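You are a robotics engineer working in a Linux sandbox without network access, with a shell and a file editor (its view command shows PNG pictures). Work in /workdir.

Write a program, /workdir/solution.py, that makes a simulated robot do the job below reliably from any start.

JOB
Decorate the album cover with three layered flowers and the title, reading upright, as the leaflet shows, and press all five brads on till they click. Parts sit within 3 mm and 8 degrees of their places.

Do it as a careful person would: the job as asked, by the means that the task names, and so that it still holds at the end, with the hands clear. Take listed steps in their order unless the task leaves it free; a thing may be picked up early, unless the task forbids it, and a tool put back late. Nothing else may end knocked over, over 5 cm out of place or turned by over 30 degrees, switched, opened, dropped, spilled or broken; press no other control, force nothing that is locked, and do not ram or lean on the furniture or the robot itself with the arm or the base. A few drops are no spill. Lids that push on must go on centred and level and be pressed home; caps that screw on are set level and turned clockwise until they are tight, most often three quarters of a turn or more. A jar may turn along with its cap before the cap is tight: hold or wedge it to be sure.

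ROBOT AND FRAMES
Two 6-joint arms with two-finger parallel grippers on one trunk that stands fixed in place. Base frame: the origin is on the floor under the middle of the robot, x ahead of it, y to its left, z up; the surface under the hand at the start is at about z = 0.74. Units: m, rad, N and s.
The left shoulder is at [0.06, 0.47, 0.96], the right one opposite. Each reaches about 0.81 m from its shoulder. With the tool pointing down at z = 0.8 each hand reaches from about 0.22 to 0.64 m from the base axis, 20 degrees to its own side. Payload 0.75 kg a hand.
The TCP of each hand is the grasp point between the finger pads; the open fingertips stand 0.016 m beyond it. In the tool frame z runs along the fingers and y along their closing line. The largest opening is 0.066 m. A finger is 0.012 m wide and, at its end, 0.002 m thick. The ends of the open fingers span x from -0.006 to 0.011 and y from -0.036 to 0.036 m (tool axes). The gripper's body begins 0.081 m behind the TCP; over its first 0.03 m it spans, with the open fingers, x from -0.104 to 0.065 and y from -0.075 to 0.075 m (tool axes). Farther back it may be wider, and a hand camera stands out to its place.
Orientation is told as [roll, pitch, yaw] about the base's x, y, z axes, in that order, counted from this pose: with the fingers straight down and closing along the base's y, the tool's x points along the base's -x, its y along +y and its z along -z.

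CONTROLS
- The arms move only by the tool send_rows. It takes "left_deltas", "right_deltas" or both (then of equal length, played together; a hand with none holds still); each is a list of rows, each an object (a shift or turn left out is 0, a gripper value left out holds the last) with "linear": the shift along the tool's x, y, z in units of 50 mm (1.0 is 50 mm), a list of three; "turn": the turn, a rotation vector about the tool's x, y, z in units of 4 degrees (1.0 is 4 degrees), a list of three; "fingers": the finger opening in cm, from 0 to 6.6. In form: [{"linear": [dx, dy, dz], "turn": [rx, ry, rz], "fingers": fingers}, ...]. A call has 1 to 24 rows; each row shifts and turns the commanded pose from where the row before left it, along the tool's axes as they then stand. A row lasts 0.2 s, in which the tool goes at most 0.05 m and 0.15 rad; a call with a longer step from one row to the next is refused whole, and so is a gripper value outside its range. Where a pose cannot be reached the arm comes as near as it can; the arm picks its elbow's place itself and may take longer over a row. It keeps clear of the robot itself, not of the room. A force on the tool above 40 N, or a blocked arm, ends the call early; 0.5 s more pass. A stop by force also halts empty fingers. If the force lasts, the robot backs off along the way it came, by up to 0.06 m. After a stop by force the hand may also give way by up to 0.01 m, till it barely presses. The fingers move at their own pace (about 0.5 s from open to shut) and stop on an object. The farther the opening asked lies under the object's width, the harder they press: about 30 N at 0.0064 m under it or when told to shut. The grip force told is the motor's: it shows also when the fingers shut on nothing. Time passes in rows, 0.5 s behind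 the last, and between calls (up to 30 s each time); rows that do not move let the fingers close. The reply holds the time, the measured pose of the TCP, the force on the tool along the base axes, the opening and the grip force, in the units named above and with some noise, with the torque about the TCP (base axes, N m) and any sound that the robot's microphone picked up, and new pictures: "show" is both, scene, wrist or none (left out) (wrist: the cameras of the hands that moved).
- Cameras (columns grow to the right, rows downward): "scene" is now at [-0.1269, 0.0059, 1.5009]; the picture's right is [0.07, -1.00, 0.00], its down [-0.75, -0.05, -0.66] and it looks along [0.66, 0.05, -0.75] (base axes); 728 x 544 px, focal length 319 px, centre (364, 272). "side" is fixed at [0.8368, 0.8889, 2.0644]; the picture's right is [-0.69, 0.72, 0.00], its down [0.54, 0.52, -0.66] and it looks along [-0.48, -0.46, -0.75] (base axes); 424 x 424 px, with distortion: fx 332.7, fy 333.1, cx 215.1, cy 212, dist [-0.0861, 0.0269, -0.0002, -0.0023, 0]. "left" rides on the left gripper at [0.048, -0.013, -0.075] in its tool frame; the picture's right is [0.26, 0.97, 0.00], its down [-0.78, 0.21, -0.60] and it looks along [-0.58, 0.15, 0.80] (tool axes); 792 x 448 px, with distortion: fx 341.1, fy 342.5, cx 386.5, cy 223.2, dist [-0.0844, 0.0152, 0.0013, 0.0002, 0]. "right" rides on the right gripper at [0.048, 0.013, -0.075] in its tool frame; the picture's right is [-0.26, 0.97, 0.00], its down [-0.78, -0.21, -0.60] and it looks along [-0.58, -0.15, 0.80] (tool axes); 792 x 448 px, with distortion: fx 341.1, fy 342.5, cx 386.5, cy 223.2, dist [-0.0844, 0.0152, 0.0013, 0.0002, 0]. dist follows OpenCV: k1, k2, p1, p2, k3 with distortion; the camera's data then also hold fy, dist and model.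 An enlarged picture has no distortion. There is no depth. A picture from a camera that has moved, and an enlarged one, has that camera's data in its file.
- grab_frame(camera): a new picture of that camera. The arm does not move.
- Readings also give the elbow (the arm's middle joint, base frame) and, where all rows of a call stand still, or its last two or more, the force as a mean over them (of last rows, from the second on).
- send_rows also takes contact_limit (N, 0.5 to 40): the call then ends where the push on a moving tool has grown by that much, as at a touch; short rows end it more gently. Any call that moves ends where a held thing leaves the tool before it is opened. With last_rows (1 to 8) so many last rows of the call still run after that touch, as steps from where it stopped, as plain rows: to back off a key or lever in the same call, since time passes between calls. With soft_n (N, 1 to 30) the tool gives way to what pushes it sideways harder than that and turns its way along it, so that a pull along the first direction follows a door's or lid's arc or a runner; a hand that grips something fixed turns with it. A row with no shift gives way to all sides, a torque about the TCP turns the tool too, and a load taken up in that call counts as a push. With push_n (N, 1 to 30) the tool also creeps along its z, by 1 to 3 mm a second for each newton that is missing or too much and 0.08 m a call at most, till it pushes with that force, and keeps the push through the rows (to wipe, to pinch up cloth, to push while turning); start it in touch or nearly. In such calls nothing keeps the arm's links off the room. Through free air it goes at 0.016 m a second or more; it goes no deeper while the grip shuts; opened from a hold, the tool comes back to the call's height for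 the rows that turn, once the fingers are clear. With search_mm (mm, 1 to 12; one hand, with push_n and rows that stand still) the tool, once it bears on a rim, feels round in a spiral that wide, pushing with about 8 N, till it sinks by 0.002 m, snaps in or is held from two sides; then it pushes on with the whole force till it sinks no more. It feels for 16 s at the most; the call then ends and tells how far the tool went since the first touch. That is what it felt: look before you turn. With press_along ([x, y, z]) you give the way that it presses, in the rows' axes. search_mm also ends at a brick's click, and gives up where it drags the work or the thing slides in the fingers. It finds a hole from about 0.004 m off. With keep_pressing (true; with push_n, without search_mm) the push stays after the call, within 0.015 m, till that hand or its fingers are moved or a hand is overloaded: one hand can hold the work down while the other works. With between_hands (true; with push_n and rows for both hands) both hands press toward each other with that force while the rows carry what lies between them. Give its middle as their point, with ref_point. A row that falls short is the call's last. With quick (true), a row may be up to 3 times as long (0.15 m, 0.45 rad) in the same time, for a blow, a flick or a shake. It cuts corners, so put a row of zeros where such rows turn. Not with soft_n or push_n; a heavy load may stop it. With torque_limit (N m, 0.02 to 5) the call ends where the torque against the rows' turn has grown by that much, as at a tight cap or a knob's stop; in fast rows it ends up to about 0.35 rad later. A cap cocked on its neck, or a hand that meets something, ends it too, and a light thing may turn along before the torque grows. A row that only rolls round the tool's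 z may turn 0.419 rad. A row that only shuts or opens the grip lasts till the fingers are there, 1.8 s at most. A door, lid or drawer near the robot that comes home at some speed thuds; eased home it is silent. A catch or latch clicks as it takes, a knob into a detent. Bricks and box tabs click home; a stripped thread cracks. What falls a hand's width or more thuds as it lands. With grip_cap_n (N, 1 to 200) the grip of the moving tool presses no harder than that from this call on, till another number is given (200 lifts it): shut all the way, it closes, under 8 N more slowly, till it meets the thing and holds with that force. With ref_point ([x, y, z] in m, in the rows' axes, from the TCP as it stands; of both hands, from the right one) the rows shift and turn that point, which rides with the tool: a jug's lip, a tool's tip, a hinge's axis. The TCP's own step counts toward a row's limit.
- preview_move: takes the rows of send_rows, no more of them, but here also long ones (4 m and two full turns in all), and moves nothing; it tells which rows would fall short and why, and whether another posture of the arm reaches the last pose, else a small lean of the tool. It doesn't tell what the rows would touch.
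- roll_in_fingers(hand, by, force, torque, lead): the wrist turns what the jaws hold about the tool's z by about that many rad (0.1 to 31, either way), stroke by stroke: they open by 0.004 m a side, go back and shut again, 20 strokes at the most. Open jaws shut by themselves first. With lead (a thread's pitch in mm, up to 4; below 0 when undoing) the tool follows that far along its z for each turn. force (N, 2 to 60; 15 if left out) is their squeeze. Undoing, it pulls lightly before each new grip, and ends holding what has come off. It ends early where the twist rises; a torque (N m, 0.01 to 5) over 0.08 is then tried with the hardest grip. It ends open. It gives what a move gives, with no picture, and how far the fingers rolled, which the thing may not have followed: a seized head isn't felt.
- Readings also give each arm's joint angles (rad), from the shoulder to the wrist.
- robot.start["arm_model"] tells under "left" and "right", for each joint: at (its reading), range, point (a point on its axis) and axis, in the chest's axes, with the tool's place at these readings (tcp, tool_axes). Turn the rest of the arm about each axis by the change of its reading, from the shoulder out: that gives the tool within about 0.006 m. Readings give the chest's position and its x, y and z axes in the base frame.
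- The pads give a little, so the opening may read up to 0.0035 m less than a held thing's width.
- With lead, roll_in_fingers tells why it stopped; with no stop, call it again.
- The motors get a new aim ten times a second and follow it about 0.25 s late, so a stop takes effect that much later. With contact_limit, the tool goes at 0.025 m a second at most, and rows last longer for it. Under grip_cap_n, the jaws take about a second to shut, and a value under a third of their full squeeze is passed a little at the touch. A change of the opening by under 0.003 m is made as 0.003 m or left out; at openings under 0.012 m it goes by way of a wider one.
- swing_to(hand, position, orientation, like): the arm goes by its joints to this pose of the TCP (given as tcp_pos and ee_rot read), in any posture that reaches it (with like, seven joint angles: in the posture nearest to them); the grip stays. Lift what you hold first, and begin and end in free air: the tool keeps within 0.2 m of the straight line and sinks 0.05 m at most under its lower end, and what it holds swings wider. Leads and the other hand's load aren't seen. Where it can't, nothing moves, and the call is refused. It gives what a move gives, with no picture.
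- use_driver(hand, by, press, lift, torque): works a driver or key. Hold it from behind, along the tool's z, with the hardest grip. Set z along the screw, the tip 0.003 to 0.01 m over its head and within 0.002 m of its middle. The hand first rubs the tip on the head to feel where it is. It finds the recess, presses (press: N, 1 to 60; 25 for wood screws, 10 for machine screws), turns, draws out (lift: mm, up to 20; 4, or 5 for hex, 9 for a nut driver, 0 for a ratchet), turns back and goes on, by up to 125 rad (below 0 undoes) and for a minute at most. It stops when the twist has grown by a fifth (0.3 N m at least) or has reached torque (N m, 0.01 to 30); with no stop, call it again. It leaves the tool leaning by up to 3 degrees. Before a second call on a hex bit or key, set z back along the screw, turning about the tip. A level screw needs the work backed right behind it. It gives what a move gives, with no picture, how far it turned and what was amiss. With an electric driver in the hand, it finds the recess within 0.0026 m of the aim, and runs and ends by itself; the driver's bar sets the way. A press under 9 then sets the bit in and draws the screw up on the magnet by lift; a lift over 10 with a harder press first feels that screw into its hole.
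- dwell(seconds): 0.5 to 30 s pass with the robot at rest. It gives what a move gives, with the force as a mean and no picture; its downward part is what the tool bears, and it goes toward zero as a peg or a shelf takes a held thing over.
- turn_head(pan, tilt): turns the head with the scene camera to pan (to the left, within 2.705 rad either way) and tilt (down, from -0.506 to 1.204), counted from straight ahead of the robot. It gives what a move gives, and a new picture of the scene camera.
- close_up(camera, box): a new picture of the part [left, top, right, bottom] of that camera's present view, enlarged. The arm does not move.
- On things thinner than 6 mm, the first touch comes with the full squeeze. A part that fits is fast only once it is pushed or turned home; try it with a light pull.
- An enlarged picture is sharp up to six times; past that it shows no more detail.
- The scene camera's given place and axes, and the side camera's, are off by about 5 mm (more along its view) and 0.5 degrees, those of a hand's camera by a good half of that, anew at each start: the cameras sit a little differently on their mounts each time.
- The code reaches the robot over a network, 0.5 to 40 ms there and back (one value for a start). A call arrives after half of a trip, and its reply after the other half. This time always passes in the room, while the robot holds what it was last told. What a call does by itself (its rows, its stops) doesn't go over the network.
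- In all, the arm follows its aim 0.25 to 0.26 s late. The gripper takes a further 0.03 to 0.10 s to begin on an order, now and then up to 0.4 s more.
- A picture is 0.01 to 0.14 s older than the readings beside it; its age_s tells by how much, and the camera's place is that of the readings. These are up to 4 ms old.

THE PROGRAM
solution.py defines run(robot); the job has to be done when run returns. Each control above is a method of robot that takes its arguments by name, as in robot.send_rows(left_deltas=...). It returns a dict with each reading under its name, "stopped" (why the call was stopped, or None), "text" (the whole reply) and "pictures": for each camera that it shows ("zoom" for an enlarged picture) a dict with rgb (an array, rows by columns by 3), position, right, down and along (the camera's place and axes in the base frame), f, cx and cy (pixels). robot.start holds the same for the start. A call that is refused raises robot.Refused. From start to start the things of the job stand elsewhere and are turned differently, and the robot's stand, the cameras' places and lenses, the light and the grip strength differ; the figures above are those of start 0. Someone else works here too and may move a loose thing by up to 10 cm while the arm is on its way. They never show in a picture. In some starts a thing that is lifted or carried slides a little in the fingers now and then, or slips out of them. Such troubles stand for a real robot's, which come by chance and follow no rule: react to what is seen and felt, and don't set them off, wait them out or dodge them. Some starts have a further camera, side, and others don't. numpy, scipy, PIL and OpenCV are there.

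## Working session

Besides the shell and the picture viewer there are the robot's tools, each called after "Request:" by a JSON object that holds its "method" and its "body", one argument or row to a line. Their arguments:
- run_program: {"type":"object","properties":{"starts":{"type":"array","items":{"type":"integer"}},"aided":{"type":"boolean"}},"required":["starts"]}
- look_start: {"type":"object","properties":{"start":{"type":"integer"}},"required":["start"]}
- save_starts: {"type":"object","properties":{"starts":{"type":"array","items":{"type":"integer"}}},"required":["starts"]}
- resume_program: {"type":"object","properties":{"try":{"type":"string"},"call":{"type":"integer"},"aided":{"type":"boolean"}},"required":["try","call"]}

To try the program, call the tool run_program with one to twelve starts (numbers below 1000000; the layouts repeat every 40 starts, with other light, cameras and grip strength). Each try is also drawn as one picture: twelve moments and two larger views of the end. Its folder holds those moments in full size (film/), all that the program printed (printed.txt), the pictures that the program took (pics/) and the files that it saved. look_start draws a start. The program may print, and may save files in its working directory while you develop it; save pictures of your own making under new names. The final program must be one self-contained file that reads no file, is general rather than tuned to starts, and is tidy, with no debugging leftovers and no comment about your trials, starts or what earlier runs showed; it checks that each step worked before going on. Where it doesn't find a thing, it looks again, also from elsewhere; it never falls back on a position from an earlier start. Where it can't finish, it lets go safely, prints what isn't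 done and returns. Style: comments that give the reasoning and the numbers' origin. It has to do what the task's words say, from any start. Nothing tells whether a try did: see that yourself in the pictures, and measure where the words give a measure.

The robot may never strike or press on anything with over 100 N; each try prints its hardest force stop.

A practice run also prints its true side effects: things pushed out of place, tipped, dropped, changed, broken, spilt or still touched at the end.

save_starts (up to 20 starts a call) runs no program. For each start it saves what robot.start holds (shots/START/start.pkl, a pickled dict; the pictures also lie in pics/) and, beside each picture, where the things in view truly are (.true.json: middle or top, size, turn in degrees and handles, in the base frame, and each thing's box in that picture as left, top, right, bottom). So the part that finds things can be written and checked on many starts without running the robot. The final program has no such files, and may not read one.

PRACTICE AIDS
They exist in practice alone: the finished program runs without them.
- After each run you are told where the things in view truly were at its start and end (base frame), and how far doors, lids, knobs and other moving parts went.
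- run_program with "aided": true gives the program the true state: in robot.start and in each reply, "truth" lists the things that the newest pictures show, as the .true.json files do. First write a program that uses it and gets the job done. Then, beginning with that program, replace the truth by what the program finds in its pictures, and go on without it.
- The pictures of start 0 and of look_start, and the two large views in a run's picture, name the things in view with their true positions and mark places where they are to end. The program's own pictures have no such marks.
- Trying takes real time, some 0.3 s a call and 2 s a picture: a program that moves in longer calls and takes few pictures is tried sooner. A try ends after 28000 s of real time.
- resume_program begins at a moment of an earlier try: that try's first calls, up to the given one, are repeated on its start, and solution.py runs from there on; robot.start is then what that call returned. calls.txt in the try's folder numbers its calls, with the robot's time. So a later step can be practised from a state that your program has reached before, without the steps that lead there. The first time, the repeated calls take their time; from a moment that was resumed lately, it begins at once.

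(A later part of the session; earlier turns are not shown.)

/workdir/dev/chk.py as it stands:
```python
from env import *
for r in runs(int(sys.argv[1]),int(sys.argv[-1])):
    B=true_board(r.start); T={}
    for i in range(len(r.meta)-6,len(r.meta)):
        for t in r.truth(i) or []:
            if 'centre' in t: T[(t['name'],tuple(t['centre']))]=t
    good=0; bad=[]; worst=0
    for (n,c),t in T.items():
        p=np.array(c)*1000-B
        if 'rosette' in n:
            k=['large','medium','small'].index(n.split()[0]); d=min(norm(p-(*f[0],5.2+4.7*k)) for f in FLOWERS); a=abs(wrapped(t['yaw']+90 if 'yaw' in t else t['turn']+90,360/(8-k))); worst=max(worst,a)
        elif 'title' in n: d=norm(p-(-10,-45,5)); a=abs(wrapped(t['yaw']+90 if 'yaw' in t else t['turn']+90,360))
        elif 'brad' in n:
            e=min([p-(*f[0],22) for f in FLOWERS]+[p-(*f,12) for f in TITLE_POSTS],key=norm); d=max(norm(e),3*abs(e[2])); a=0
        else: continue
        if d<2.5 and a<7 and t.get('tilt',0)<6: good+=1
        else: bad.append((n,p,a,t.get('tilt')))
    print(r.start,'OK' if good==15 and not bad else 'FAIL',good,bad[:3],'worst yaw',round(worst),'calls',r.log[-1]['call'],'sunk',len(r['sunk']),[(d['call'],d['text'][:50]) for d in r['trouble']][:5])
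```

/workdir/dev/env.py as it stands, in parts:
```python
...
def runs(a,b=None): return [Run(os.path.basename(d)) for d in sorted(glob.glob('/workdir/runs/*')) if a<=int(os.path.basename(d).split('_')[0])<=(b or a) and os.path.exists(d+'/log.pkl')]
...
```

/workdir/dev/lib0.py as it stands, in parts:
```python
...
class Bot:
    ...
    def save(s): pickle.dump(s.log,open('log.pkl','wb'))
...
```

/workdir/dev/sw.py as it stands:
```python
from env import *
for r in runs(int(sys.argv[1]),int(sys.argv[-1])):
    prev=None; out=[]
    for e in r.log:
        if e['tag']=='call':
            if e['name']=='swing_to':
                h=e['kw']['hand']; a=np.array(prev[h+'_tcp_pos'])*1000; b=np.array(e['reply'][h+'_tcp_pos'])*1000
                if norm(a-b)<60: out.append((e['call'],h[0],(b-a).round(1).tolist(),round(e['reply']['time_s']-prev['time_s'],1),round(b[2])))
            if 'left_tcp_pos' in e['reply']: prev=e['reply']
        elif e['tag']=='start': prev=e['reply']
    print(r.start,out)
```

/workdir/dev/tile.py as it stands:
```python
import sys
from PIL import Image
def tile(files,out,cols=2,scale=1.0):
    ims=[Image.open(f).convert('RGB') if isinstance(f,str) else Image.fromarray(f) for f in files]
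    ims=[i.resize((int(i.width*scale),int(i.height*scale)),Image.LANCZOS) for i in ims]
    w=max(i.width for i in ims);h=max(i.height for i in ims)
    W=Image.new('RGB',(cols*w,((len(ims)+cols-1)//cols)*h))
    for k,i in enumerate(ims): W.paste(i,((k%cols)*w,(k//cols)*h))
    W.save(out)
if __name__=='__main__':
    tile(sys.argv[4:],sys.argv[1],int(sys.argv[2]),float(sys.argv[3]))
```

Request:
{"method": "run_program", "body": {
  "starts": [320,321,324,330,331,337,341,345,348,353,355,358],
  "aided": true
}}

```text
start 320: the program ran to its end; ended at 1069 s after 685 calls; force stops 0; side effects: none; picture: runs/030_start320/film.png
truly, at the start (base frame, m): large paper rosette middle [0.545, 0.295, 0.772], turned -90.0 degrees; large paper rosette middle [0.365, 0.295, 0.772], turned -90.0 degrees; large paper rosette middle [0.455, 0.295, 0.772], turned -90.0 degrees; medium paper rosette middle [0.365, 0.205, 0.772], turned -90.0 degrees; medium paper rosette middle [0.455, 0.205, 0.772], turned -90.0 degrees; medium paper rosette middle [0.545, 0.205, 0.772], turned -90.0 degrees; small paper rosette middle [0.455, -0.22, 0.772], turned -90.0 degrees; small paper rosette middle [0.545, -0.22, 0.772], turned -90.0 degrees; small paper rosette middle [0.365, -0.22, 0.772], turned -90.0 degrees; title plate middle [0.35, 0.03, 0.77], turned -90.0 degrees; copper brad middle [0.448, -0.151, 0.763], turned 9.0 degrees; copper brad middle [0.649, -0.185, 0.745], turned 51.0 degrees; copper brad middle [0.323, -0.156, 0.763], turned -159.0 degrees; copper brad middle [0.392, -0.179, 0.763], turned 116.0 degrees; copper brad middle [0.577, -0.156, 0.763], turned -54.0 degrees; cover project board middle [0.465, 0.03, 0.757], turned -90.0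 degrees
truly, at the end (base frame, m): large paper rosette middle [0.45, 0.087, 0.763], turned -89.0 degrees; large paper rosette middle [0.555, 0.075, 0.763], turned -92.0 degrees; large paper rosette middle [0.559, -0.026, 0.763], turned -91.0 degrees; medium paper rosette middle [0.449, 0.087, 0.768], turned -90.0 degrees; medium paper rosette middle [0.554, 0.075, 0.768], turned -89.0 degrees; medium paper rosette middle [0.56, -0.025, 0.768], turned -90.0 degrees; small paper rosette middle [0.449, 0.087, 0.772], turned -91.0 degrees; small paper rosette middle [0.555, 0.074, 0.772], turned -89.0 degrees; small paper rosette middle [0.559, -0.026, 0.772], turned -88.0 degrees; title plate middle [0.454, -0.016, 0.763], turned -90.0 degrees; copper brad middle [0.45, 0.088, 0.78], turned 109.0 degrees; copper brad middle [0.455, -0.052, 0.77], turned 114.0 degrees; copper brad middle [0.555, 0.075, 0.78], turned -120.0 degrees; copper brad middle [0.455, 0.022, 0.77], turned 161.0 degrees; copper brad middle [0.56, -0.025, 0.78], turned -24.0 degrees; cloth middle [0.674, 0.533, 0.746], its own corners [[0.536, 0.636, 0.743], [0.535, 0.428, 0.745], [0.825, 0.453, 0.741], [0.811, 0.592, 0.741]], 59% lying open
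Looking again: the brad 1 is no longer where it was seen.
real 2221 cpu 219 {'swing_to': [26, 75], 'turn_head+pic': [1, 3], 'close_up+pic': [24, 22], 'send_rows': [487, 1238], 'send_rows+pic': [147, 382]}

start 321: the program ran to its end; ended at 862 s after 586 calls; force stops 0; side effects: none; picture: runs/030_start321/film.png
truly, at the start (base frame, m): large paper rosette middle [0.545, 0.245, 0.772], turned -90.0 degrees; large paper rosette middle [0.365, 0.245, 0.772], turned -90.0 degrees; large paper rosette middle [0.455, 0.245, 0.772], turned -90.0 degrees; medium paper rosette middle [0.365, 0.155, 0.772], turned -90.0 degrees; medium paper rosette middle [0.455, 0.155, 0.772], turned -90.0 degrees; medium paper rosette middle [0.545, 0.155, 0.772], turned -90.0 degrees; small paper rosette middle [0.455, -0.27, 0.772], turned -90.0 degrees; small paper rosette middle [0.545, -0.27, 0.772], turned -90.0 degrees; small paper rosette middle [0.365, -0.27, 0.772], turned -90.0 degrees; title plate middle [0.35, -0.02, 0.77], turned -90.0 degrees; copper brad middle [0.401, -0.182, 0.763], turned 8.0 degrees; copper brad middle [0.592, -0.284, 0.763], turned -34.0 degrees; copper brad middle [0.566, -0.246, 0.763], turned 0.0 degrees; copper brad middle [0.377, -0.105, 0.763], turned -166.0 degrees; cover project board middle [0.465, -0.02, 0.757], turned -90.0 degrees; fern album cover middle [0.505, -0.02, 0.769], turned -90.0 degrees
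truly, at the end (base frame, m): large paper rosette middle [0.449, 0.037, 0.763], turned -90.0 degrees; large paper rosette middle [0.554, 0.025, 0.763], turned -91.0 degrees; large paper rosette middle [0.56, -0.075, 0.763], turned -91.0 degrees; medium paper rosette middle [0.449, 0.037, 0.768], turned -90.0 degrees; medium paper rosette middle [0.554, 0.025, 0.768], turned -88.0 degrees; medium paper rosette middle [0.559, -0.075, 0.768], turned -91.0 degrees; small paper rosette middle [0.449, 0.037, 0.772], turned -90.0 degrees; small paper rosette middle [0.555, 0.024, 0.772], turned -86.0 degrees; small paper rosette middle [0.559, -0.076, 0.772], turned -88.0 degrees; title plate middle [0.454, -0.066, 0.763], turned -90.0 degrees; copper brad middle [0.454, -0.103, 0.77], turned 14.0 degrees; copper brad middle [0.559, -0.076, 0.78], turned 2.0 degrees; copper brad middle [0.554, 0.024, 0.78], turned 45.0 degrees; copper brad middle [0.449, 0.037, 0.78], turned 22.0 degrees; copper brad middle [0.454, -0.029, 0.77], turned 119.0 degrees; cloth middle [0.674, 0.483, 0.746], its own corners [[0.536, 0.585, 0.743], [0.535, 0.378, 0.745], [0.825, 0.403, 0.741], [0.812, 0.541, 0.741]], 59% lying open
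real 1885 cpu 151 {'swing_to': [18, 54], 'turn_head+pic': [1, 3], 'close_up+pic': [12, 12], 'send_rows': [426, 1079], 'send_rows+pic': [129, 372]}

start 324: the program ran to its end; ended at 867 s after 607 calls; force stops 0; side effects: none; picture: runs/030_start324/film.png
truly, at the start (base frame, m): large paper rosette middle [0.595, 0.345, 0.772], turned -90.0 degrees; large paper rosette middle [0.415, 0.345, 0.772], turned -90.0 degrees; large paper rosette middle [0.505, 0.345, 0.772], turned -90.0 degrees; medium paper rosette middle [0.415, 0.255, 0.772], turned -90.0 degrees; medium paper rosette middle [0.505, 0.255, 0.772], turned -90.0 degrees; medium paper rosette middle [0.595, 0.255, 0.772], turned -90.0 degrees; small paper rosette middle [0.505, -0.17, 0.772], turned -90.0 degrees; small paper rosette middle [0.595, -0.17, 0.772], turned -90.0 degrees; small paper rosette middle [0.415, -0.17, 0.772], turned -90.0 degrees; title plate middle [0.4, 0.08, 0.77], turned -90.0 degrees; copper brad middle [0.402, -0.212, 0.763], turned 90.0 degrees; copper brad middle [0.352, -0.2, 0.763], turned 114.0 degrees; copper brad middle [0.639, -0.23, 0.763], turned 122.0 degrees; copper brad middle [0.563, -0.042, 0.763], turned 1.0 degrees; copper brad middle [0.499, -0.146, 0.763], turned -168.0 degrees; cover project board middle [0.515, 0.08, 0.757], turned -90.0 degrees
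truly, at the end (base frame, m): large paper rosette middle [0.5, 0.138, 0.763], turned -90.0 degrees; large paper rosette middle [0.604, 0.125, 0.763], turned -90.0 degrees; large paper rosette middle [0.61, 0.025, 0.763], turned -91.0 degrees; medium paper rosette middle [0.5, 0.138, 0.768], turned -89.0 degrees; medium paper rosette middle [0.605, 0.125, 0.768], turned -89.0 degrees; medium paper rosette middle [0.609, 0.025, 0.768], turned -90.0 degrees; small paper rosette middle [0.499, 0.139, 0.772], turned -90.0 degrees; small paper rosette middle [0.604, 0.125, 0.772], turned -90.0 degrees; small paper rosette middle [0.61, 0.026, 0.772], turned -90.0 degrees; title plate middle [0.504, 0.035, 0.763], turned -90.0 degrees; copper brad middle [0.61, 0.025, 0.78], turned 79.0 degrees; copper brad middle [0.505, 0.072, 0.77], turned 169.0 degrees; copper brad middle [0.605, 0.125, 0.78], turned 6.0 degrees; copper brad middle [0.505, -0.002, 0.77], turned -112.0 degrees
real 1953 cpu 173 {'swing_to': [22, 51], 'turn_head+pic': [1, 3], 'close_up+pic': [12, 13], 'send_rows': [435, 1070], 'send_rows+pic': [137, 374]}

start 330: the program ran to its end; ended at 881 s after 598 calls; force stops 0; side effects: none; picture: runs/030_start330/film.png
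truly, at the start (base frame, m): large paper rosette middle [0.495, 0.195, 0.772], turned -90.0 degrees; large paper rosette middle [0.315, 0.195, 0.772], turned -90.0 degrees; large paper rosette middle [0.405, 0.195, 0.772], turned -90.0 degrees; medium paper rosette middle [0.315, 0.105, 0.772], turned -90.0 degrees; medium paper rosette middle [0.405, 0.105, 0.772], turned -90.0 degrees; medium paper rosette middle [0.495, 0.105, 0.772], turned -90.0 degrees; small paper rosette middle [0.405, -0.32, 0.772], turned -90.0 degrees; small paper rosette middle [0.495, -0.32, 0.772], turned -90.0 degrees; small paper rosette middle [0.315, -0.32, 0.772], turned -90.0 degrees; title plate middle [0.3, -0.07, 0.77], turned -90.0 degrees; copper brad middle [0.567, -0.198, 0.763], turned 37.0 degrees; copper brad middle [0.593, -0.126, 0.745], turned -39.0 degrees; copper brad middle [0.334, -0.279, 0.763], turned 167.0 degrees; copper brad middle [0.577, -0.279, 0.763], turned -143.0 degrees; cover project board middle [0.415, -0.07, 0.757], turned -90.0 degrees; fern album cover middle [0.455, -0.07, 0.769], turned -90.0 degrees
truly, at the end (base frame, m): large paper rosette middle [0.399, -0.012, 0.763], turned -90.0 degrees; large paper rosette middle [0.504, -0.026, 0.763], turned -91.0 degrees; large paper rosette middle [0.51, -0.126, 0.763], turned -90.0 degrees; medium paper rosette middle [0.399, -0.013, 0.768], turned -90.0 degrees; medium paper rosette middle [0.504, -0.025, 0.768], turned -91.0 degrees; medium paper rosette middle [0.51, -0.126, 0.768], turned -91.0 degrees; small paper rosette middle [0.399, -0.013, 0.772], turned -90.0 degrees; small paper rosette middle [0.504, -0.025, 0.772], turned -91.0 degrees; small paper rosette middle [0.509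, -0.126, 0.772], turned -90.0 degrees; title plate middle [0.405, -0.116, 0.763], turned -90.0 degrees; copper brad middle [0.509, -0.125, 0.78], turned 47.0 degrees; copper brad middle [0.404, -0.078, 0.77], turned -13.0 degrees; copper brad middle [0.404, -0.152, 0.77], turned -44.0 degrees; copper brad middle [0.504, -0.025, 0.78], turned -118.0 degrees; cloth middle [0.624, 0.433, 0.746], its own corners [[0.486, 0.535, 0.743], [0.485, 0.328, 0.745], [0.775, 0.353, 0.741], [0.762, 0.491, 0.741]], 59% lying open; cover project board middle [0.415, -0.07, 0.757], turned -90.0 degrees
real 1888 cpu 176 {'swing_to': [15, 38], 'turn_head+pic': [1, 2], 'close_up+pic': [18, 18], 'send_rows': [427, 1072], 'send_rows+pic': [137, 383]}

start 331: the program ran to its end; ended at 900 s after 611 calls; force stops 0; side effects: none; picture: runs/030_start331/film.png
truly, at the start (base frame, m): large paper rosette middle [0.495, 0.295, 0.772], turned -90.0 degrees; large paper rosette middle [0.315, 0.295, 0.772], turned -90.0 degrees; large paper rosette middle [0.405, 0.295, 0.772], turned -90.0 degrees; medium paper rosette middle [0.315, 0.205, 0.772], turned -90.0 degrees; medium paper rosette middle [0.405, 0.205, 0.772], turned -90.0 degrees; medium paper rosette middle [0.495, 0.205, 0.772], turned -90.0 degrees; small paper rosette middle [0.405, -0.22, 0.772], turned -90.0 degrees; small paper rosette middle [0.495, -0.22, 0.772], turned -90.0 degrees; small paper rosette middle [0.315, -0.22, 0.772], turned -90.0 degrees; title plate middle [0.3, 0.03, 0.77], turned -90.0 degrees; copper brad middle [0.26, -0.217, 0.763], turned -103.0 degrees; copper brad middle [0.531, -0.125, 0.763], turned -84.0 degrees; copper brad middle [0.529, -0.165, 0.763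], turned 124.0 degrees; copper brad middle [0.615, -0.117, 0.747], turned 46.0 degrees; cover project board middle [0.415, 0.03, 0.757], turned -90.0 degrees; fern album cover middle [0.455, 0.03, 0.769], turned -90.0 degrees
truly, at the end (base frame, m): large paper rosette middle [0.4, 0.088, 0.763], turned -90.0 degrees; large paper rosette middle [0.505, 0.075, 0.763], turned -90.0 degrees; large paper rosette middle [0.51, -0.025, 0.763], turned -90.0 degrees; medium paper rosette middle [0.4, 0.088, 0.768], turned -90.0 degrees; medium paper rosette middle [0.505, 0.074, 0.768], turned -90.0 degrees; medium paper rosette middle [0.509, -0.025, 0.768], turned -91.0 degrees; small paper rosette middle [0.4, 0.088, 0.772], turned -90.0 degrees; small paper rosette middle [0.504, 0.075, 0.772], turned -90.0 degrees; small paper rosette middle [0.509, -0.025, 0.772], turned -87.0 degrees; title plate middle [0.404, -0.016, 0.763], turned -90.0 degrees; copper brad middle [0.405, -0.052, 0.77], turned -134.0 degrees; copper brad middle [0.51, -0.025, 0.78], turned -78.0 degrees; copper brad middle [0.405, 0.022, 0.77], turned 156.0 degrees; copper brad middle [0.504, 0.075, 0.78], turned 44.0 degrees; cloth middle [0.624, 0.533, 0.746], its own corners [[0.486, 0.635, 0.743], [0.485, 0.428, 0.745], [0.775, 0.453, 0.741], [0.761, 0.592, 0.741]], 59% lying open
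Looking again: the brad 3 is no longer where it was seen.
real 1950 cpu 188 {'swing_to': [19, 60], 'turn_head+pic': [1, 3], 'close_up+pic': [18, 19], 'send_rows': [437, 1049], 'send_rows+pic': [136, 370]}

start 337: the program ran to its end; ended at 789 s after 547 calls; force stops 0; side effects: none; picture: runs/030_start337/film.png
truly, at the start (base frame, m): large paper rosette middle [0.545, 0.245, 0.772], turned -90.0 degrees; large paper rosette middle [0.365, 0.245, 0.772], turned -90.0 degrees; large paper rosette middle [0.455, 0.245, 0.772], turned -90.0 degrees; medium paper rosette middle [0.365, 0.155, 0.772], turned -90.0 degrees; medium paper rosette middle [0.455, 0.155, 0.772], turned -90.0 degrees; medium paper rosette middle [0.545, 0.155, 0.772], turned -90.0 degrees; small paper rosette middle [0.455, -0.27, 0.772], turned -90.0 degrees; small paper rosette middle [0.545, -0.27, 0.772], turned -90.0 degrees; small paper rosette middle [0.365, -0.27, 0.772], turned -90.0 degrees; title plate middle [0.35, -0.02, 0.77], turned -90.0 degrees; copper brad middle [0.356, -0.159, 0.763], turned 75.0 degrees; copper brad middle [0.509, -0.23, 0.763], turned 12.0 degrees; copper brad middle [0.398, -0.155, 0.763], turned -142.0 degrees; copper brad middle [0.304, -0.294, 0.763], turned -88.0 degrees; copper brad middle [0.599, -0.148, 0.763], turned -110.0 degrees; cover project board middle [0.465, -0.02, 0.757], turned -90.0 degrees
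truly, at the end (base frame, m): large paper rosette middle [0.449, 0.037, 0.763], turned -89.0 degrees; large paper rosette middle [0.554, 0.025, 0.763], turned -91.0 degrees; large paper rosette middle [0.56, -0.076, 0.763], turned -91.0 degrees; medium paper rosette middle [0.449, 0.037, 0.768], turned -89.0 degrees; medium paper rosette middle [0.554, 0.024, 0.768], turned -91.0 degrees; medium paper rosette middle [0.56, -0.076, 0.768], turned -91.0 degrees; small paper rosette middle [0.449, 0.037, 0.772], turned -90.0 degrees; small paper rosette middle [0.554, 0.024, 0.772], turned -91.0 degrees; small paper rosette middle [0.559, -0.076, 0.772], turned -88.0 degrees; title plate middle [0.454, -0.066, 0.763], turned -90.0 degrees; copper brad middle [0.554, 0.024, 0.78], turned 99.0 degrees; copper brad middle [0.449, 0.037, 0.78], turned 17.0 degrees; copper brad middle [0.454, -0.029, 0.77], turned -132.0 degrees; copper brad middle [0.454, -0.103, 0.77], turned -119.0 degrees; copper brad middle [0.559, -0.076, 0.78], turned -105.0 degrees; cloth middle [0.674, 0.483, 0.746], its own corners [[0.536, 0.585, 0.743], [0.535, 0.378, 0.745], [0.825, 0.403, 0.741], [0.812, 0.541, 0.741]], 59% lying open
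real 1719 cpu 153 {'swing_to': [17, 51], 'turn_head+pic': [1, 3], 'close_up+pic': [12, 14], 'send_rows': [392, 914], 'send_rows+pic': [125, 332]}

start 341: the program ran to its end; ended at 1139 s after 696 calls; force stops 0; side effects: none; picture: runs/030_start341/film.png
truly, at the start (base frame, m): large paper rosette middle [0.545, 0.245, 0.772], turned -90.0 degrees; large paper rosette middle [0.365, 0.245, 0.772], turned -90.0 degrees; large paper rosette middle [0.455, 0.245, 0.772], turned -90.0 degrees; medium paper rosette middle [0.365, 0.155, 0.772], turned -90.0 degrees; medium paper rosette middle [0.455, 0.155, 0.772], turned -90.0 degrees; medium paper rosette middle [0.545, 0.155, 0.772], turned -90.0 degrees; small paper rosette middle [0.455, -0.27, 0.772], turned -90.0 degrees; small paper rosette middle [0.545, -0.27, 0.772], turned -90.0 degrees; small paper rosette middle [0.365, -0.27, 0.772], turned -90.0 degrees; title plate middle [0.35, -0.02, 0.77], turned -90.0 degrees; copper brad middle [0.386, -0.146, 0.763], turned 154.0 degrees; copper brad middle [0.645, -0.092, 0.745], turned 61.0 degrees; copper brad middle [0.344, -0.347, 0.763], turned -1.0 degrees; copper brad middle [0.338, -0.121, 0.763], turned 107.0 degrees; copper brad middle [0.647, -0.295, 0.745], turned -112.0 degrees; cover project board middle [0.465, -0.02, 0.757], turned -90.0 degrees
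truly, at the end (base frame, m): large paper rosette middle [0.449, 0.038, 0.763], turned -90.0 degrees; large paper rosette middle [0.554, 0.025, 0.763], turned -90.0 degrees; large paper rosette middle [0.559, -0.075, 0.763], turned -91.0 degrees; medium paper rosette middle [0.45, 0.038, 0.768], turned -89.0 degrees; medium paper rosette middle [0.554, 0.025, 0.768], turned -87.0 degrees; medium paper rosette middle [0.559, -0.075, 0.768], turned -91.0 degrees; small paper rosette middle [0.449, 0.038, 0.772], turned -90.0 degrees; small paper rosette middle [0.554, 0.025, 0.772], turned -87.0 degrees; small paper rosette middle [0.56, -0.076, 0.772], turned -87.0 degrees; title plate middle [0.454, -0.066, 0.763], turned -90.0 degrees; copper brad middle [0.559, -0.075, 0.78], turned 113.0 degrees; copper brad middle [0.454, -0.102, 0.77], turned 63.0 degrees; copper brad middle [0.554, 0.025, 0.78], turned -104.0 degrees; copper brad middle [0.449, 0.038, 0.78], turned 14.0 degrees; copper brad middle [0.454, -0.028, 0.77], turned -46.0 degrees; cloth middle [0.674, 0.483, 0.746], its own corners [[0.536, 0.586, 0.743], [0.535, 0.378, 0.745], [0.825, 0.403, 0.741], [0.811, 0.542, 0.741]], 59% lying open
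Looking again: the brad 1 is no longer where it was seen.
Looking again: the right arm did not get through (stopped in row 8 (right hand): the held thing left the tool; the commanded pose is now the measured one).
real 2275 cpu 228 {'swing_to': [27, 83], 'turn_head+pic': [1, 3], 'close_up+pic': [36, 33], 'send_rows': [485, 1273], 'send_rows+pic': [147, 384]}

start 345: the program ran to its end; ended at 933 s after 615 calls; force stops 0; side effects: none; picture: runs/030_start345/film.png
truly, at the start (base frame, m): large paper rosette middle [0.495, 0.245, 0.772], turned -90.0 degrees; large paper rosette middle [0.315, 0.245, 0.772], turned -90.0 degrees; large paper rosette middle [0.405, 0.245, 0.772], turned -90.0 degrees; medium paper rosette middle [0.315, 0.155, 0.772], turned -90.0 degrees; medium paper rosette middle [0.405, 0.155, 0.772], turned -90.0 degrees; medium paper rosette middle [0.495, 0.155, 0.772], turned -90.0 degrees; small paper rosette middle [0.405, -0.27, 0.772], turned -90.0 degrees; small paper rosette middle [0.495, -0.27, 0.772], turned -90.0 degrees; small paper rosette middle [0.315, -0.27, 0.772], turned -90.0 degrees; title plate middle [0.3, -0.02, 0.77], turned -90.0 degrees; copper brad middle [0.598, -0.195, 0.745], turned 121.0 degrees; copper brad middle [0.341, -0.243, 0.763], turned 27.0 degrees; copper brad middle [0.472, -0.228, 0.763], turned 160.0 degrees; copper brad middle [0.325, -0.172, 0.763], turned 110.0 degrees; copper brad middle [0.273, -0.231, 0.763], turned 13.0 degrees; cover project board middle [0.415, -0.02, 0.757], turned -90.0 degrees
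truly, at the end (base frame, m): large paper rosette middle [0.399, 0.037, 0.763], turned -89.0 degrees; large paper rosette middle [0.504, 0.025, 0.763], turned -89.0 degrees; large paper rosette middle [0.509, -0.076, 0.763], turned -90.0 degrees; medium paper rosette middle [0.399, 0.037, 0.768], turned -90.0 degrees; medium paper rosette middle [0.504, 0.024, 0.768], turned -89.0 degrees; medium paper rosette middle [0.509, -0.075, 0.768], turned -90.0 degrees; small paper rosette middle [0.399, 0.037, 0.772], turned -91.0 degrees; small paper rosette middle [0.505, 0.025, 0.772], turned -90.0 degrees; small paper rosette middle [0.509, -0.076, 0.772], turned -91.0 degrees; title plate middle [0.404, -0.066, 0.763], turned -90.0 degrees; copper brad middle [0.405, -0.102, 0.77], turned 170.0 degrees; copper brad middle [0.399, 0.038, 0.78], turned -25.0 degrees; copper brad middle [0.504, 0.025, 0.78], turned 96.0 degrees; copper brad middle [0.51, -0.075, 0.78], turned 59.0 degrees; copper brad middle [0.404, -0.028, 0.77], turned -28.0 degrees; cloth middle [0.624, 0.483, 0.746], its own corners [[0.486, 0.585, 0.743], [0.485, 0.378, 0.745], [0.775, 0.403, 0.741], [0.761, 0.542, 0.741]], 59% lying open
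real 1881 cpu 170 {'swing_to': [17, 56], 'turn_head+pic': [1, 3], 'close_up+pic': [12, 13], 'send_rows': [450, 1031], 'send_rows+pic': [135, 356]}

start 348: the program ran to its end; ended at 921 s after 615 calls; force stops 0; side effects: none; picture: runs/030_start348/film.png
truly, at the start (base frame, m): large paper rosette middle [0.545, 0.295, 0.772], turned -90.0 degrees; large paper rosette middle [0.365, 0.295, 0.772], turned -90.0 degrees; large paper rosette middle [0.455, 0.295, 0.772], turned -90.0 degrees; medium paper rosette middle [0.365, 0.205, 0.772], turned -90.0 degrees; medium paper rosette middle [0.455, 0.205, 0.772], turned -90.0 degrees; medium paper rosette middle [0.545, 0.205, 0.772], turned -90.0 degrees; small paper rosette middle [0.455, -0.22, 0.772], turned -90.0 degrees; small paper rosette middle [0.545, -0.22, 0.772], turned -90.0 degrees; small paper rosette middle [0.365, -0.22, 0.772], turned -90.0 degrees; title plate middle [0.35, 0.03, 0.77], turned -90.0 degrees; copper brad middle [0.606, -0.243, 0.763], turned 96.0 degrees; copper brad middle [0.464, -0.106, 0.763], turned -115.0 degrees; copper brad middle [0.59, -0.117, 0.763], turned 27.0 degrees; copper brad middle [0.532, -0.098, 0.763], turned -142.0 degrees; cover project board middle [0.465, 0.03, 0.757], turned -90.0 degrees; fern album cover middle [0.505, 0.03, 0.769], turned -90.0 degrees
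truly, at the end (base frame, m): large paper rosette middle [0.449, 0.087, 0.763], turned -89.0 degrees; large paper rosette middle [0.555, 0.075, 0.763], turned -89.0 degrees; large paper rosette middle [0.56, -0.025, 0.763], turned -91.0 degrees; medium paper rosette middle [0.45, 0.088, 0.768], turned -90.0 degrees; medium paper rosette middle [0.554, 0.075, 0.768], turned -89.0 degrees; medium paper rosette middle [0.559, -0.026, 0.768], turned -90.0 degrees; small paper rosette middle [0.449, 0.088, 0.772], turned -92.0 degrees; small paper rosette middle [0.554, 0.075, 0.772], turned -89.0 degrees; small paper rosette middle [0.559, -0.026, 0.772], turned -87.0 degrees; title plate middle [0.454, -0.015, 0.763], turned -91.0 degrees; copper brad middle [0.454, 0.022, 0.77], turned 126.0 degrees; copper brad middle [0.554, 0.075, 0.78], turned -80.0 degrees; copper brad middle [0.454, -0.052, 0.77], turned 72.0 degrees; copper brad middle [0.559, -0.025, 0.78], turned 43.0 degrees; copper brad middle [0.449, 0.088, 0.78], turned -109.0 degrees; cloth middle [0.674, 0.533, 0.746], its own corners [[0.536, 0.636, 0.743], [0.535, 0.428, 0.745], [0.825, 0.453, 0.741], [0.811, 0.592, 0.741]], 59% lying open
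real 1965 cpu 174 {'swing_to': [20, 61], 'turn_head+pic': [1, 3], 'close_up+pic': [12, 12], 'send_rows': [443, 1073], 'send_rows+pic': [139, 392]}

start 353: the program ran to its end; ended at 891 s after 580 calls; force stops 0; side effects: none; picture: runs/030_start353/film.png
truly, at the start (base frame, m): large paper rosette middle [0.495, 0.245, 0.772], turned -90.0 degrees; large paper rosette middle [0.315, 0.245, 0.772], turned -90.0 degrees; large paper rosette middle [0.405, 0.245, 0.772], turned -90.0 degrees; medium paper rosette middle [0.315, 0.155, 0.772], turned -90.0 degrees; medium paper rosette middle [0.405, 0.155, 0.772], turned -90.0 degrees; medium paper rosette middle [0.495, 0.155, 0.772], turned -90.0 degrees; small paper rosette middle [0.405, -0.27, 0.772], turned -90.0 degrees; small paper rosette middle [0.495, -0.27, 0.772], turned -90.0 degrees; small paper rosette middle [0.315, -0.27, 0.772], turned -90.0 degrees; title plate middle [0.3, -0.02, 0.77], turned -90.0 degrees; copper brad middle [0.478, -0.246, 0.763], turned -55.0 degrees; copper brad middle [0.279, -0.173, 0.763], turned -173.0 degrees; copper brad middle [0.283, -0.108, 0.763], turned -126.0 degrees; copper brad middle [0.588, -0.149, 0.745], turned 89.0 degrees; copper brad middle [0.543, -0.255, 0.763], turned -141.0 degrees; fern album cover middle [0.455, -0.02, 0.769], turned -90.0 degrees
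truly, at the end (base frame, m): large paper rosette middle [0.4, 0.037, 0.763], turned -89.0 degrees; large paper rosette middle [0.505, 0.024, 0.763], turned -89.0 degrees; large paper rosette middle [0.51, -0.076, 0.763], turned -91.0 degrees; medium paper rosette middle [0.4, 0.038, 0.768], turned -90.0 degrees; medium paper rosette middle [0.505, 0.025, 0.768], turned -89.0 degrees; medium paper rosette middle [0.51, -0.076, 0.768], turned -91.0 degrees; small paper rosette middle [0.4, 0.037, 0.772], turned -91.0 degrees; small paper rosette middle [0.505, 0.024, 0.772], turned -90.0 degrees; small paper rosette middle [0.51, -0.076, 0.772], turned -88.0 degrees; title plate middle [0.404, -0.066, 0.763], turned -90.0 degrees; copper brad middle [0.405, -0.028, 0.77], turned 151.0 degrees; copper brad middle [0.505, 0.025, 0.78], turned -101.0 degrees; copper brad middle [0.405, -0.102, 0.77], turned 103.0 degrees; copper brad middle [0.51, -0.075, 0.78], turned -132.0 degrees; cloth middle [0.624, 0.483, 0.746], its own corners [[0.486, 0.585, 0.743], [0.485, 0.378, 0.745], [0.775, 0.403, 0.741], [0.762, 0.541, 0.741]], 59% lying open
real 1913 cpu 165 {'swing_to': [18, 65], 'turn_head+pic': [1, 3], 'close_up+pic': [18, 19], 'send_rows': [409, 1021], 'send_rows+pic': [134, 365]}

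start 355: the program ran to its end; ended at 954 s after 616 calls; force stops 0; side effects: none; picture: runs/030_start355/film.png
truly, at the start (base frame, m): large paper rosette middle [0.545, 0.245, 0.772], turned -90.0 degrees; large paper rosette middle [0.365, 0.245, 0.772], turned -90.0 degrees; large paper rosette middle [0.455, 0.245, 0.772], turned -90.0 degrees; medium paper rosette middle [0.365, 0.155, 0.772], turned -90.0 degrees; medium paper rosette middle [0.455, 0.155, 0.772], turned -90.0 degrees; medium paper rosette middle [0.545, 0.155, 0.772], turned -90.0 degrees; small paper rosette middle [0.455, -0.27, 0.772], turned -90.0 degrees; small paper rosette middle [0.545, -0.27, 0.772], turned -90.0 degrees; small paper rosette middle [0.365, -0.27, 0.772], turned -90.0 degrees; title plate middle [0.35, -0.02, 0.77], turned -90.0 degrees; copper brad middle [0.318, -0.243, 0.763], turned 129.0 degrees; copper brad middle [0.646, -0.121, 0.745], turned -132.0 degrees; copper brad middle [0.38, -0.235, 0.763], turned 0.0 degrees; copper brad middle [0.337, -0.168, 0.763], turned 150.0 degrees; copper brad middle [0.304, -0.131, 0.763], turned 129.0 degrees; cover project board middle [0.465, -0.02, 0.757], turned -90.0 degrees
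truly, at the end (base frame, m): large paper rosette middle [0.45, 0.038, 0.763], turned -89.0 degrees; large paper rosette middle [0.555, 0.024, 0.763], turned -87.0 degrees; large paper rosette middle [0.559, -0.075, 0.763], turned -90.0 degrees; medium paper rosette middle [0.45, 0.037, 0.768], turned -90.0 degrees; medium paper rosette middle [0.554, 0.025, 0.768], turned -88.0 degrees; medium paper rosette middle [0.56, -0.075, 0.768], turned -90.0 degrees; small paper rosette middle [0.449, 0.037, 0.772], turned -92.0 degrees; small paper rosette middle [0.554, 0.024, 0.772], turned -87.0 degrees; small paper rosette middle [0.56, -0.076, 0.772], turned -88.0 degrees; title plate middle [0.454, -0.066, 0.763], turned -90.0 degrees; copper brad middle [0.455, -0.028, 0.77], turned -162.0 degrees; copper brad middle [0.455, -0.102, 0.77], turned -121.0 degrees; copper brad middle [0.45, 0.038, 0.78], turned 101.0 degrees; copper brad middle [0.56, -0.075, 0.78], turned -147.0 degrees; copper brad middle [0.555, 0.025, 0.78], turned 155.0 degrees; cloth middle [0.674, 0.483, 0.746], its own corners [[0.536, 0.586, 0.743], [0.535, 0.378, 0.745], [0.825, 0.403, 0.741], [0.811, 0.542, 0.741]], 59% lying open
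real 2006 cpu 192 {'swing_to': [19, 56], 'turn_head+pic': [1, 3], 'close_up+pic': [18, 20], 'send_rows': [442, 1111], 'send_rows+pic': [136, 370]}

start 358: the program ran to its end; ended at 987 s after 648 calls; force stops 0; side effects: none; picture: runs/030_start358/film.png
truly, at the start (base frame, m): large paper rosette middle [0.545, 0.245, 0.772], turned -90.0 degrees; large paper rosette middle [0.365, 0.245, 0.772], turned -90.0 degrees; large paper rosette middle [0.455, 0.245, 0.772], turned -90.0 degrees; medium paper rosette middle [0.365, 0.155, 0.772], turned -90.0 degrees; medium paper rosette middle [0.455, 0.155, 0.772], turned -90.0 degrees; medium paper rosette middle [0.545, 0.155, 0.772], turned -90.0 degrees; small paper rosette middle [0.455, -0.27, 0.772], turned -90.0 degrees; small paper rosette middle [0.545, -0.27, 0.772], turned -90.0 degrees; small paper rosette middle [0.365, -0.27, 0.772], turned -90.0 degrees; title plate middle [0.35, -0.02, 0.77], turned -90.0 degrees; copper brad middle [0.308, -0.085, 0.763], turned -61.0 degrees; copper brad middle [0.355, -0.294, 0.763], turned 85.0 degrees; copper brad middle [0.647, -0.092, 0.745], turned 4.0 degrees; copper brad middle [0.618, -0.308, 0.763], turned 125.0 degrees; copper brad middle [0.463, -0.237, 0.763], turned -42.0 degrees; cover project board middle [0.465, -0.02, 0.757], turned -90.0 degrees
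truly, at the end (base frame, m): large paper rosette middle [0.45, 0.037, 0.763], turned -89.0 degrees; large paper rosette middle [0.554, 0.024, 0.763], turned -90.0 degrees; large paper rosette middle [0.559, -0.075, 0.763], turned -91.0 degrees; medium paper rosette middle [0.449, 0.037, 0.768], turned -90.0 degrees; medium paper rosette middle [0.554, 0.025, 0.768], turned -90.0 degrees; medium paper rosette middle [0.559, -0.076, 0.768], turned -90.0 degrees; small paper rosette middle [0.449, 0.037, 0.772], turned -90.0 degrees; small paper rosette middle [0.554, 0.024, 0.772], turned -90.0 degrees; small paper rosette middle [0.559, -0.076, 0.772], turned -90.0 degrees; title plate middle [0.454, -0.066, 0.763], turned -90.0 degrees; copper brad middle [0.554, 0.024, 0.78], turned -15.0 degrees; copper brad middle [0.449, 0.037, 0.78], turned -138.0 degrees; copper brad middle [0.454, -0.103, 0.77], turned -20.0 degrees; copper brad middle [0.559, -0.076, 0.78], turned 145.0 degrees; copper brad middle [0.454, -0.029, 0.77], turned -53.0 degrees; cloth middle [0.674, 0.483, 0.746], its own corners [[0.536, 0.585, 0.743], [0.535, 0.378, 0.745], [0.825, 0.403, 0.741], [0.812, 0.541, 0.741]], 59% lying open
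Looking again: the brad 3 is no longer where it was seen.
real 2067 cpu 194 {'swing_to': [20, 66], 'turn_head+pic': [1, 3], 'close_up+pic': [24, 22], 'send_rows': [460, 1186], 'send_rows+pic': [143, 377]}
```

```bash
cd /workdir/dev; python chk.py 30; cp -r ../src src_030; python sw.py 30 | grep ^341; python - <<'E'
from env import *
for r in runs(29,30):
    snaps=[(d['call'],d['reply']['heard']) for d in r['call'] if d['reply'].get('heard')]
    f=max(max(norm(d['reply'].get(h+'_force',[0,0,0])) for h in ('left','right')) for d in r['call'])
    print(r.start,round(f,1),snaps)
E
```

```text
320 OK 15 [] worst yaw 2 calls 685 sunk 15 [(374, 'the brad 1 is no longer where it was seen')]
321 OK 15 [] worst yaw 4 calls 586 sunk 15 []
324 OK 15 [] worst yaw 1 calls 607 sunk 15 []
330 OK 15 [] worst yaw 1 calls 598 sunk 15 []
331 OK 15 [] worst yaw 3 calls 611 sunk 15 [(425, 'the brad 3 is no longer where it was seen')]
337 OK 15 [] worst yaw 2 calls 547 sunk 15 []
341 OK 15 [] worst yaw 3 calls 696 sunk 15 [(355, 'the brad 1 is no longer where it was seen'), (619, 'the right arm did not get through (stopped in row ')]
345 OK 15 [] worst yaw 1 calls 615 sunk 15 []
348 OK 15 [] worst yaw 3 calls 615 sunk 15 []
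353 OK 15 [] worst yaw 2 calls 580 sunk 16 []
355 OK 15 [] worst yaw 3 calls 616 sunk 16 []
358 OK 15 [] worst yaw 1 calls 648 sunk 16 [(455, 'the brad 3 is no longer where it was seen')]
341 [(72, 'l', [0.9, -0.6, 1.7], 0.7, 823), (291, 'r', [0.5, 0.1, 0.6], 0.8, 824), (619, 'r', [0.0, -0.3, 0.0], 0.8, 813)]
214 17.6 [(372, 'snap'), (404, 'snap'), (439, 'snap'), (469, 'snap'), (502, 'snap')]
222 17.8 [(540, 'snap'), (578, 'snap'), (628, 'snap'), (668, 'snap'), (702, 'snap')]
256 19.1 [(409, 'snap'), (446, 'snap'), (479, 'snap'), (517, 'snap'), (549, 'snap')]
274 17.7 [(391, 'snap'), (424, 'snap'), (457, 'snap'), (493, 'snap'), (525, 'snap')]
276 17.1 [(411, 'snap'), (444, 'snap'), (475, 'snap'), (512, 'snap'), (547, 'snap')]
296 25.0 [(391, 'snap'), (426, 'snap'), (464, 'snap'), (496, 'snap'), (531, 'snap')]
320 18.8 [(442, 'snap'), (477, 'snap'), (508, 'snap'), (538, 'snap'), (651, 'snap')]
321 28.5 [(410, 'snap'), (447, 'snap'), (483, 'snap'), (515, 'snap'), (552, 'snap')]
324 17.3 [(405, 'snap'), (457, 'snap'), (506, 'snap'), (541, 'snap'), (576, 'snap')]
330 24.0 [(388, 'snap'), (425, 'snap'), (459, 'snap'), (492, 'snap'), (570, 'snap')]
331 17.9 [(382, 'snap'), (421, 'snap'), (513, 'snap'), (543, 'snap'), (577, 'snap')]
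337 17.3 [(386, 'snap'), (422, 'snap'), (455, 'snap'), (485, 'snap'), (513, 'snap')]
341 18.5 [(402, 'snap'), (433, 'snap'), (464, 'snap'), (572, 'snap'), (662, 'snap')]
345 21.8 [(375, 'snap'), (407, 'snap'), (443, 'snap'), (481, 'snap'), (581, 'snap')]
348 15.2 [(429, 'snap'), (461, 'snap'), (494, 'snap'), (525, 'snap'), (581, 'snap')]
353 19.5 [(384, 'snap'), (424, 'snap'), (455, 'snap'), (482, 'snap'), (546, 'snap')]
355 19.0 [(410, 'snap'), (442, 'snap'), (472, 'snap'), (508, 'snap'), (582, 'snap')]
358 19.1 [(417, 'snap'), (451, 'snap'), (497, 'snap'), (529, 'snap'), (614, 'snap')]
```

View /workdir/runs/030_start341/film.png

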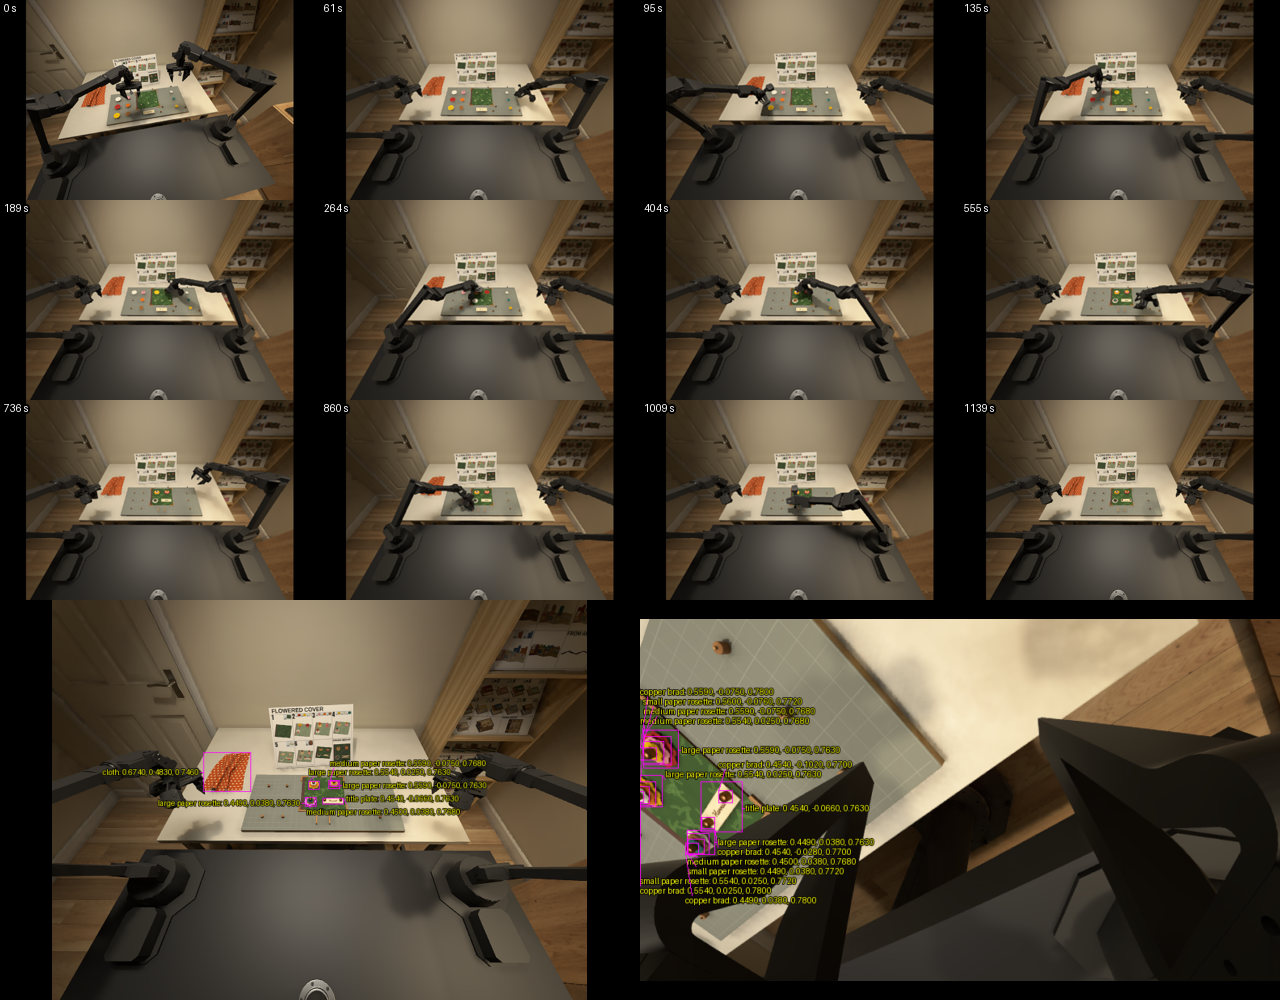

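```bash
cd /workdir; ls runs | head -12; ls runs/001_*/pics | grep png | head -30; ls view | grep -i leaf; ls runs/030_start337/pics | grep png | tail -8; df -h /workdir | tail -1
```

```text
003_start0
004_start0
005_start0
006_start0
007_start0
008_start0
009_start0
010_start4
011_start15
011_start16
011_start23
011_start25
leaflets6.png
584_right.png
586_right.png
589_zoom.png
590_zoom.png
591_zoom.png
592_zoom.png
593_zoom.png
594_zoom.png
/dev/vda        252G   11G   71G  14% /ls: cannot access 'runs/001_*/pics': No such file or directory
```

```bash
cd /workdir; python - <<'E'
from PIL import Image
a=Image.open('view/leaflets6.png').convert('RGB'); print(a.size)
b=Image.open('runs/030_start337/pics/593_zoom.png').convert('RGB'); c=Image.open('runs/030_start337/pics/590_zoom.png').convert('RGB')
a=a.resize((1456,int(a.size[1]*1456/a.size[0])))
o=Image.new('RGB',(1456,a.size[1]+544)); o.paste(a,(0,0)); o.paste(b,(0,a.size[1])); o.paste(c,(728,a.size[1])); o.save('view/cmp.png'); print(o.size)
E
```

```text
(1410, 620)
(1456, 1184)
```

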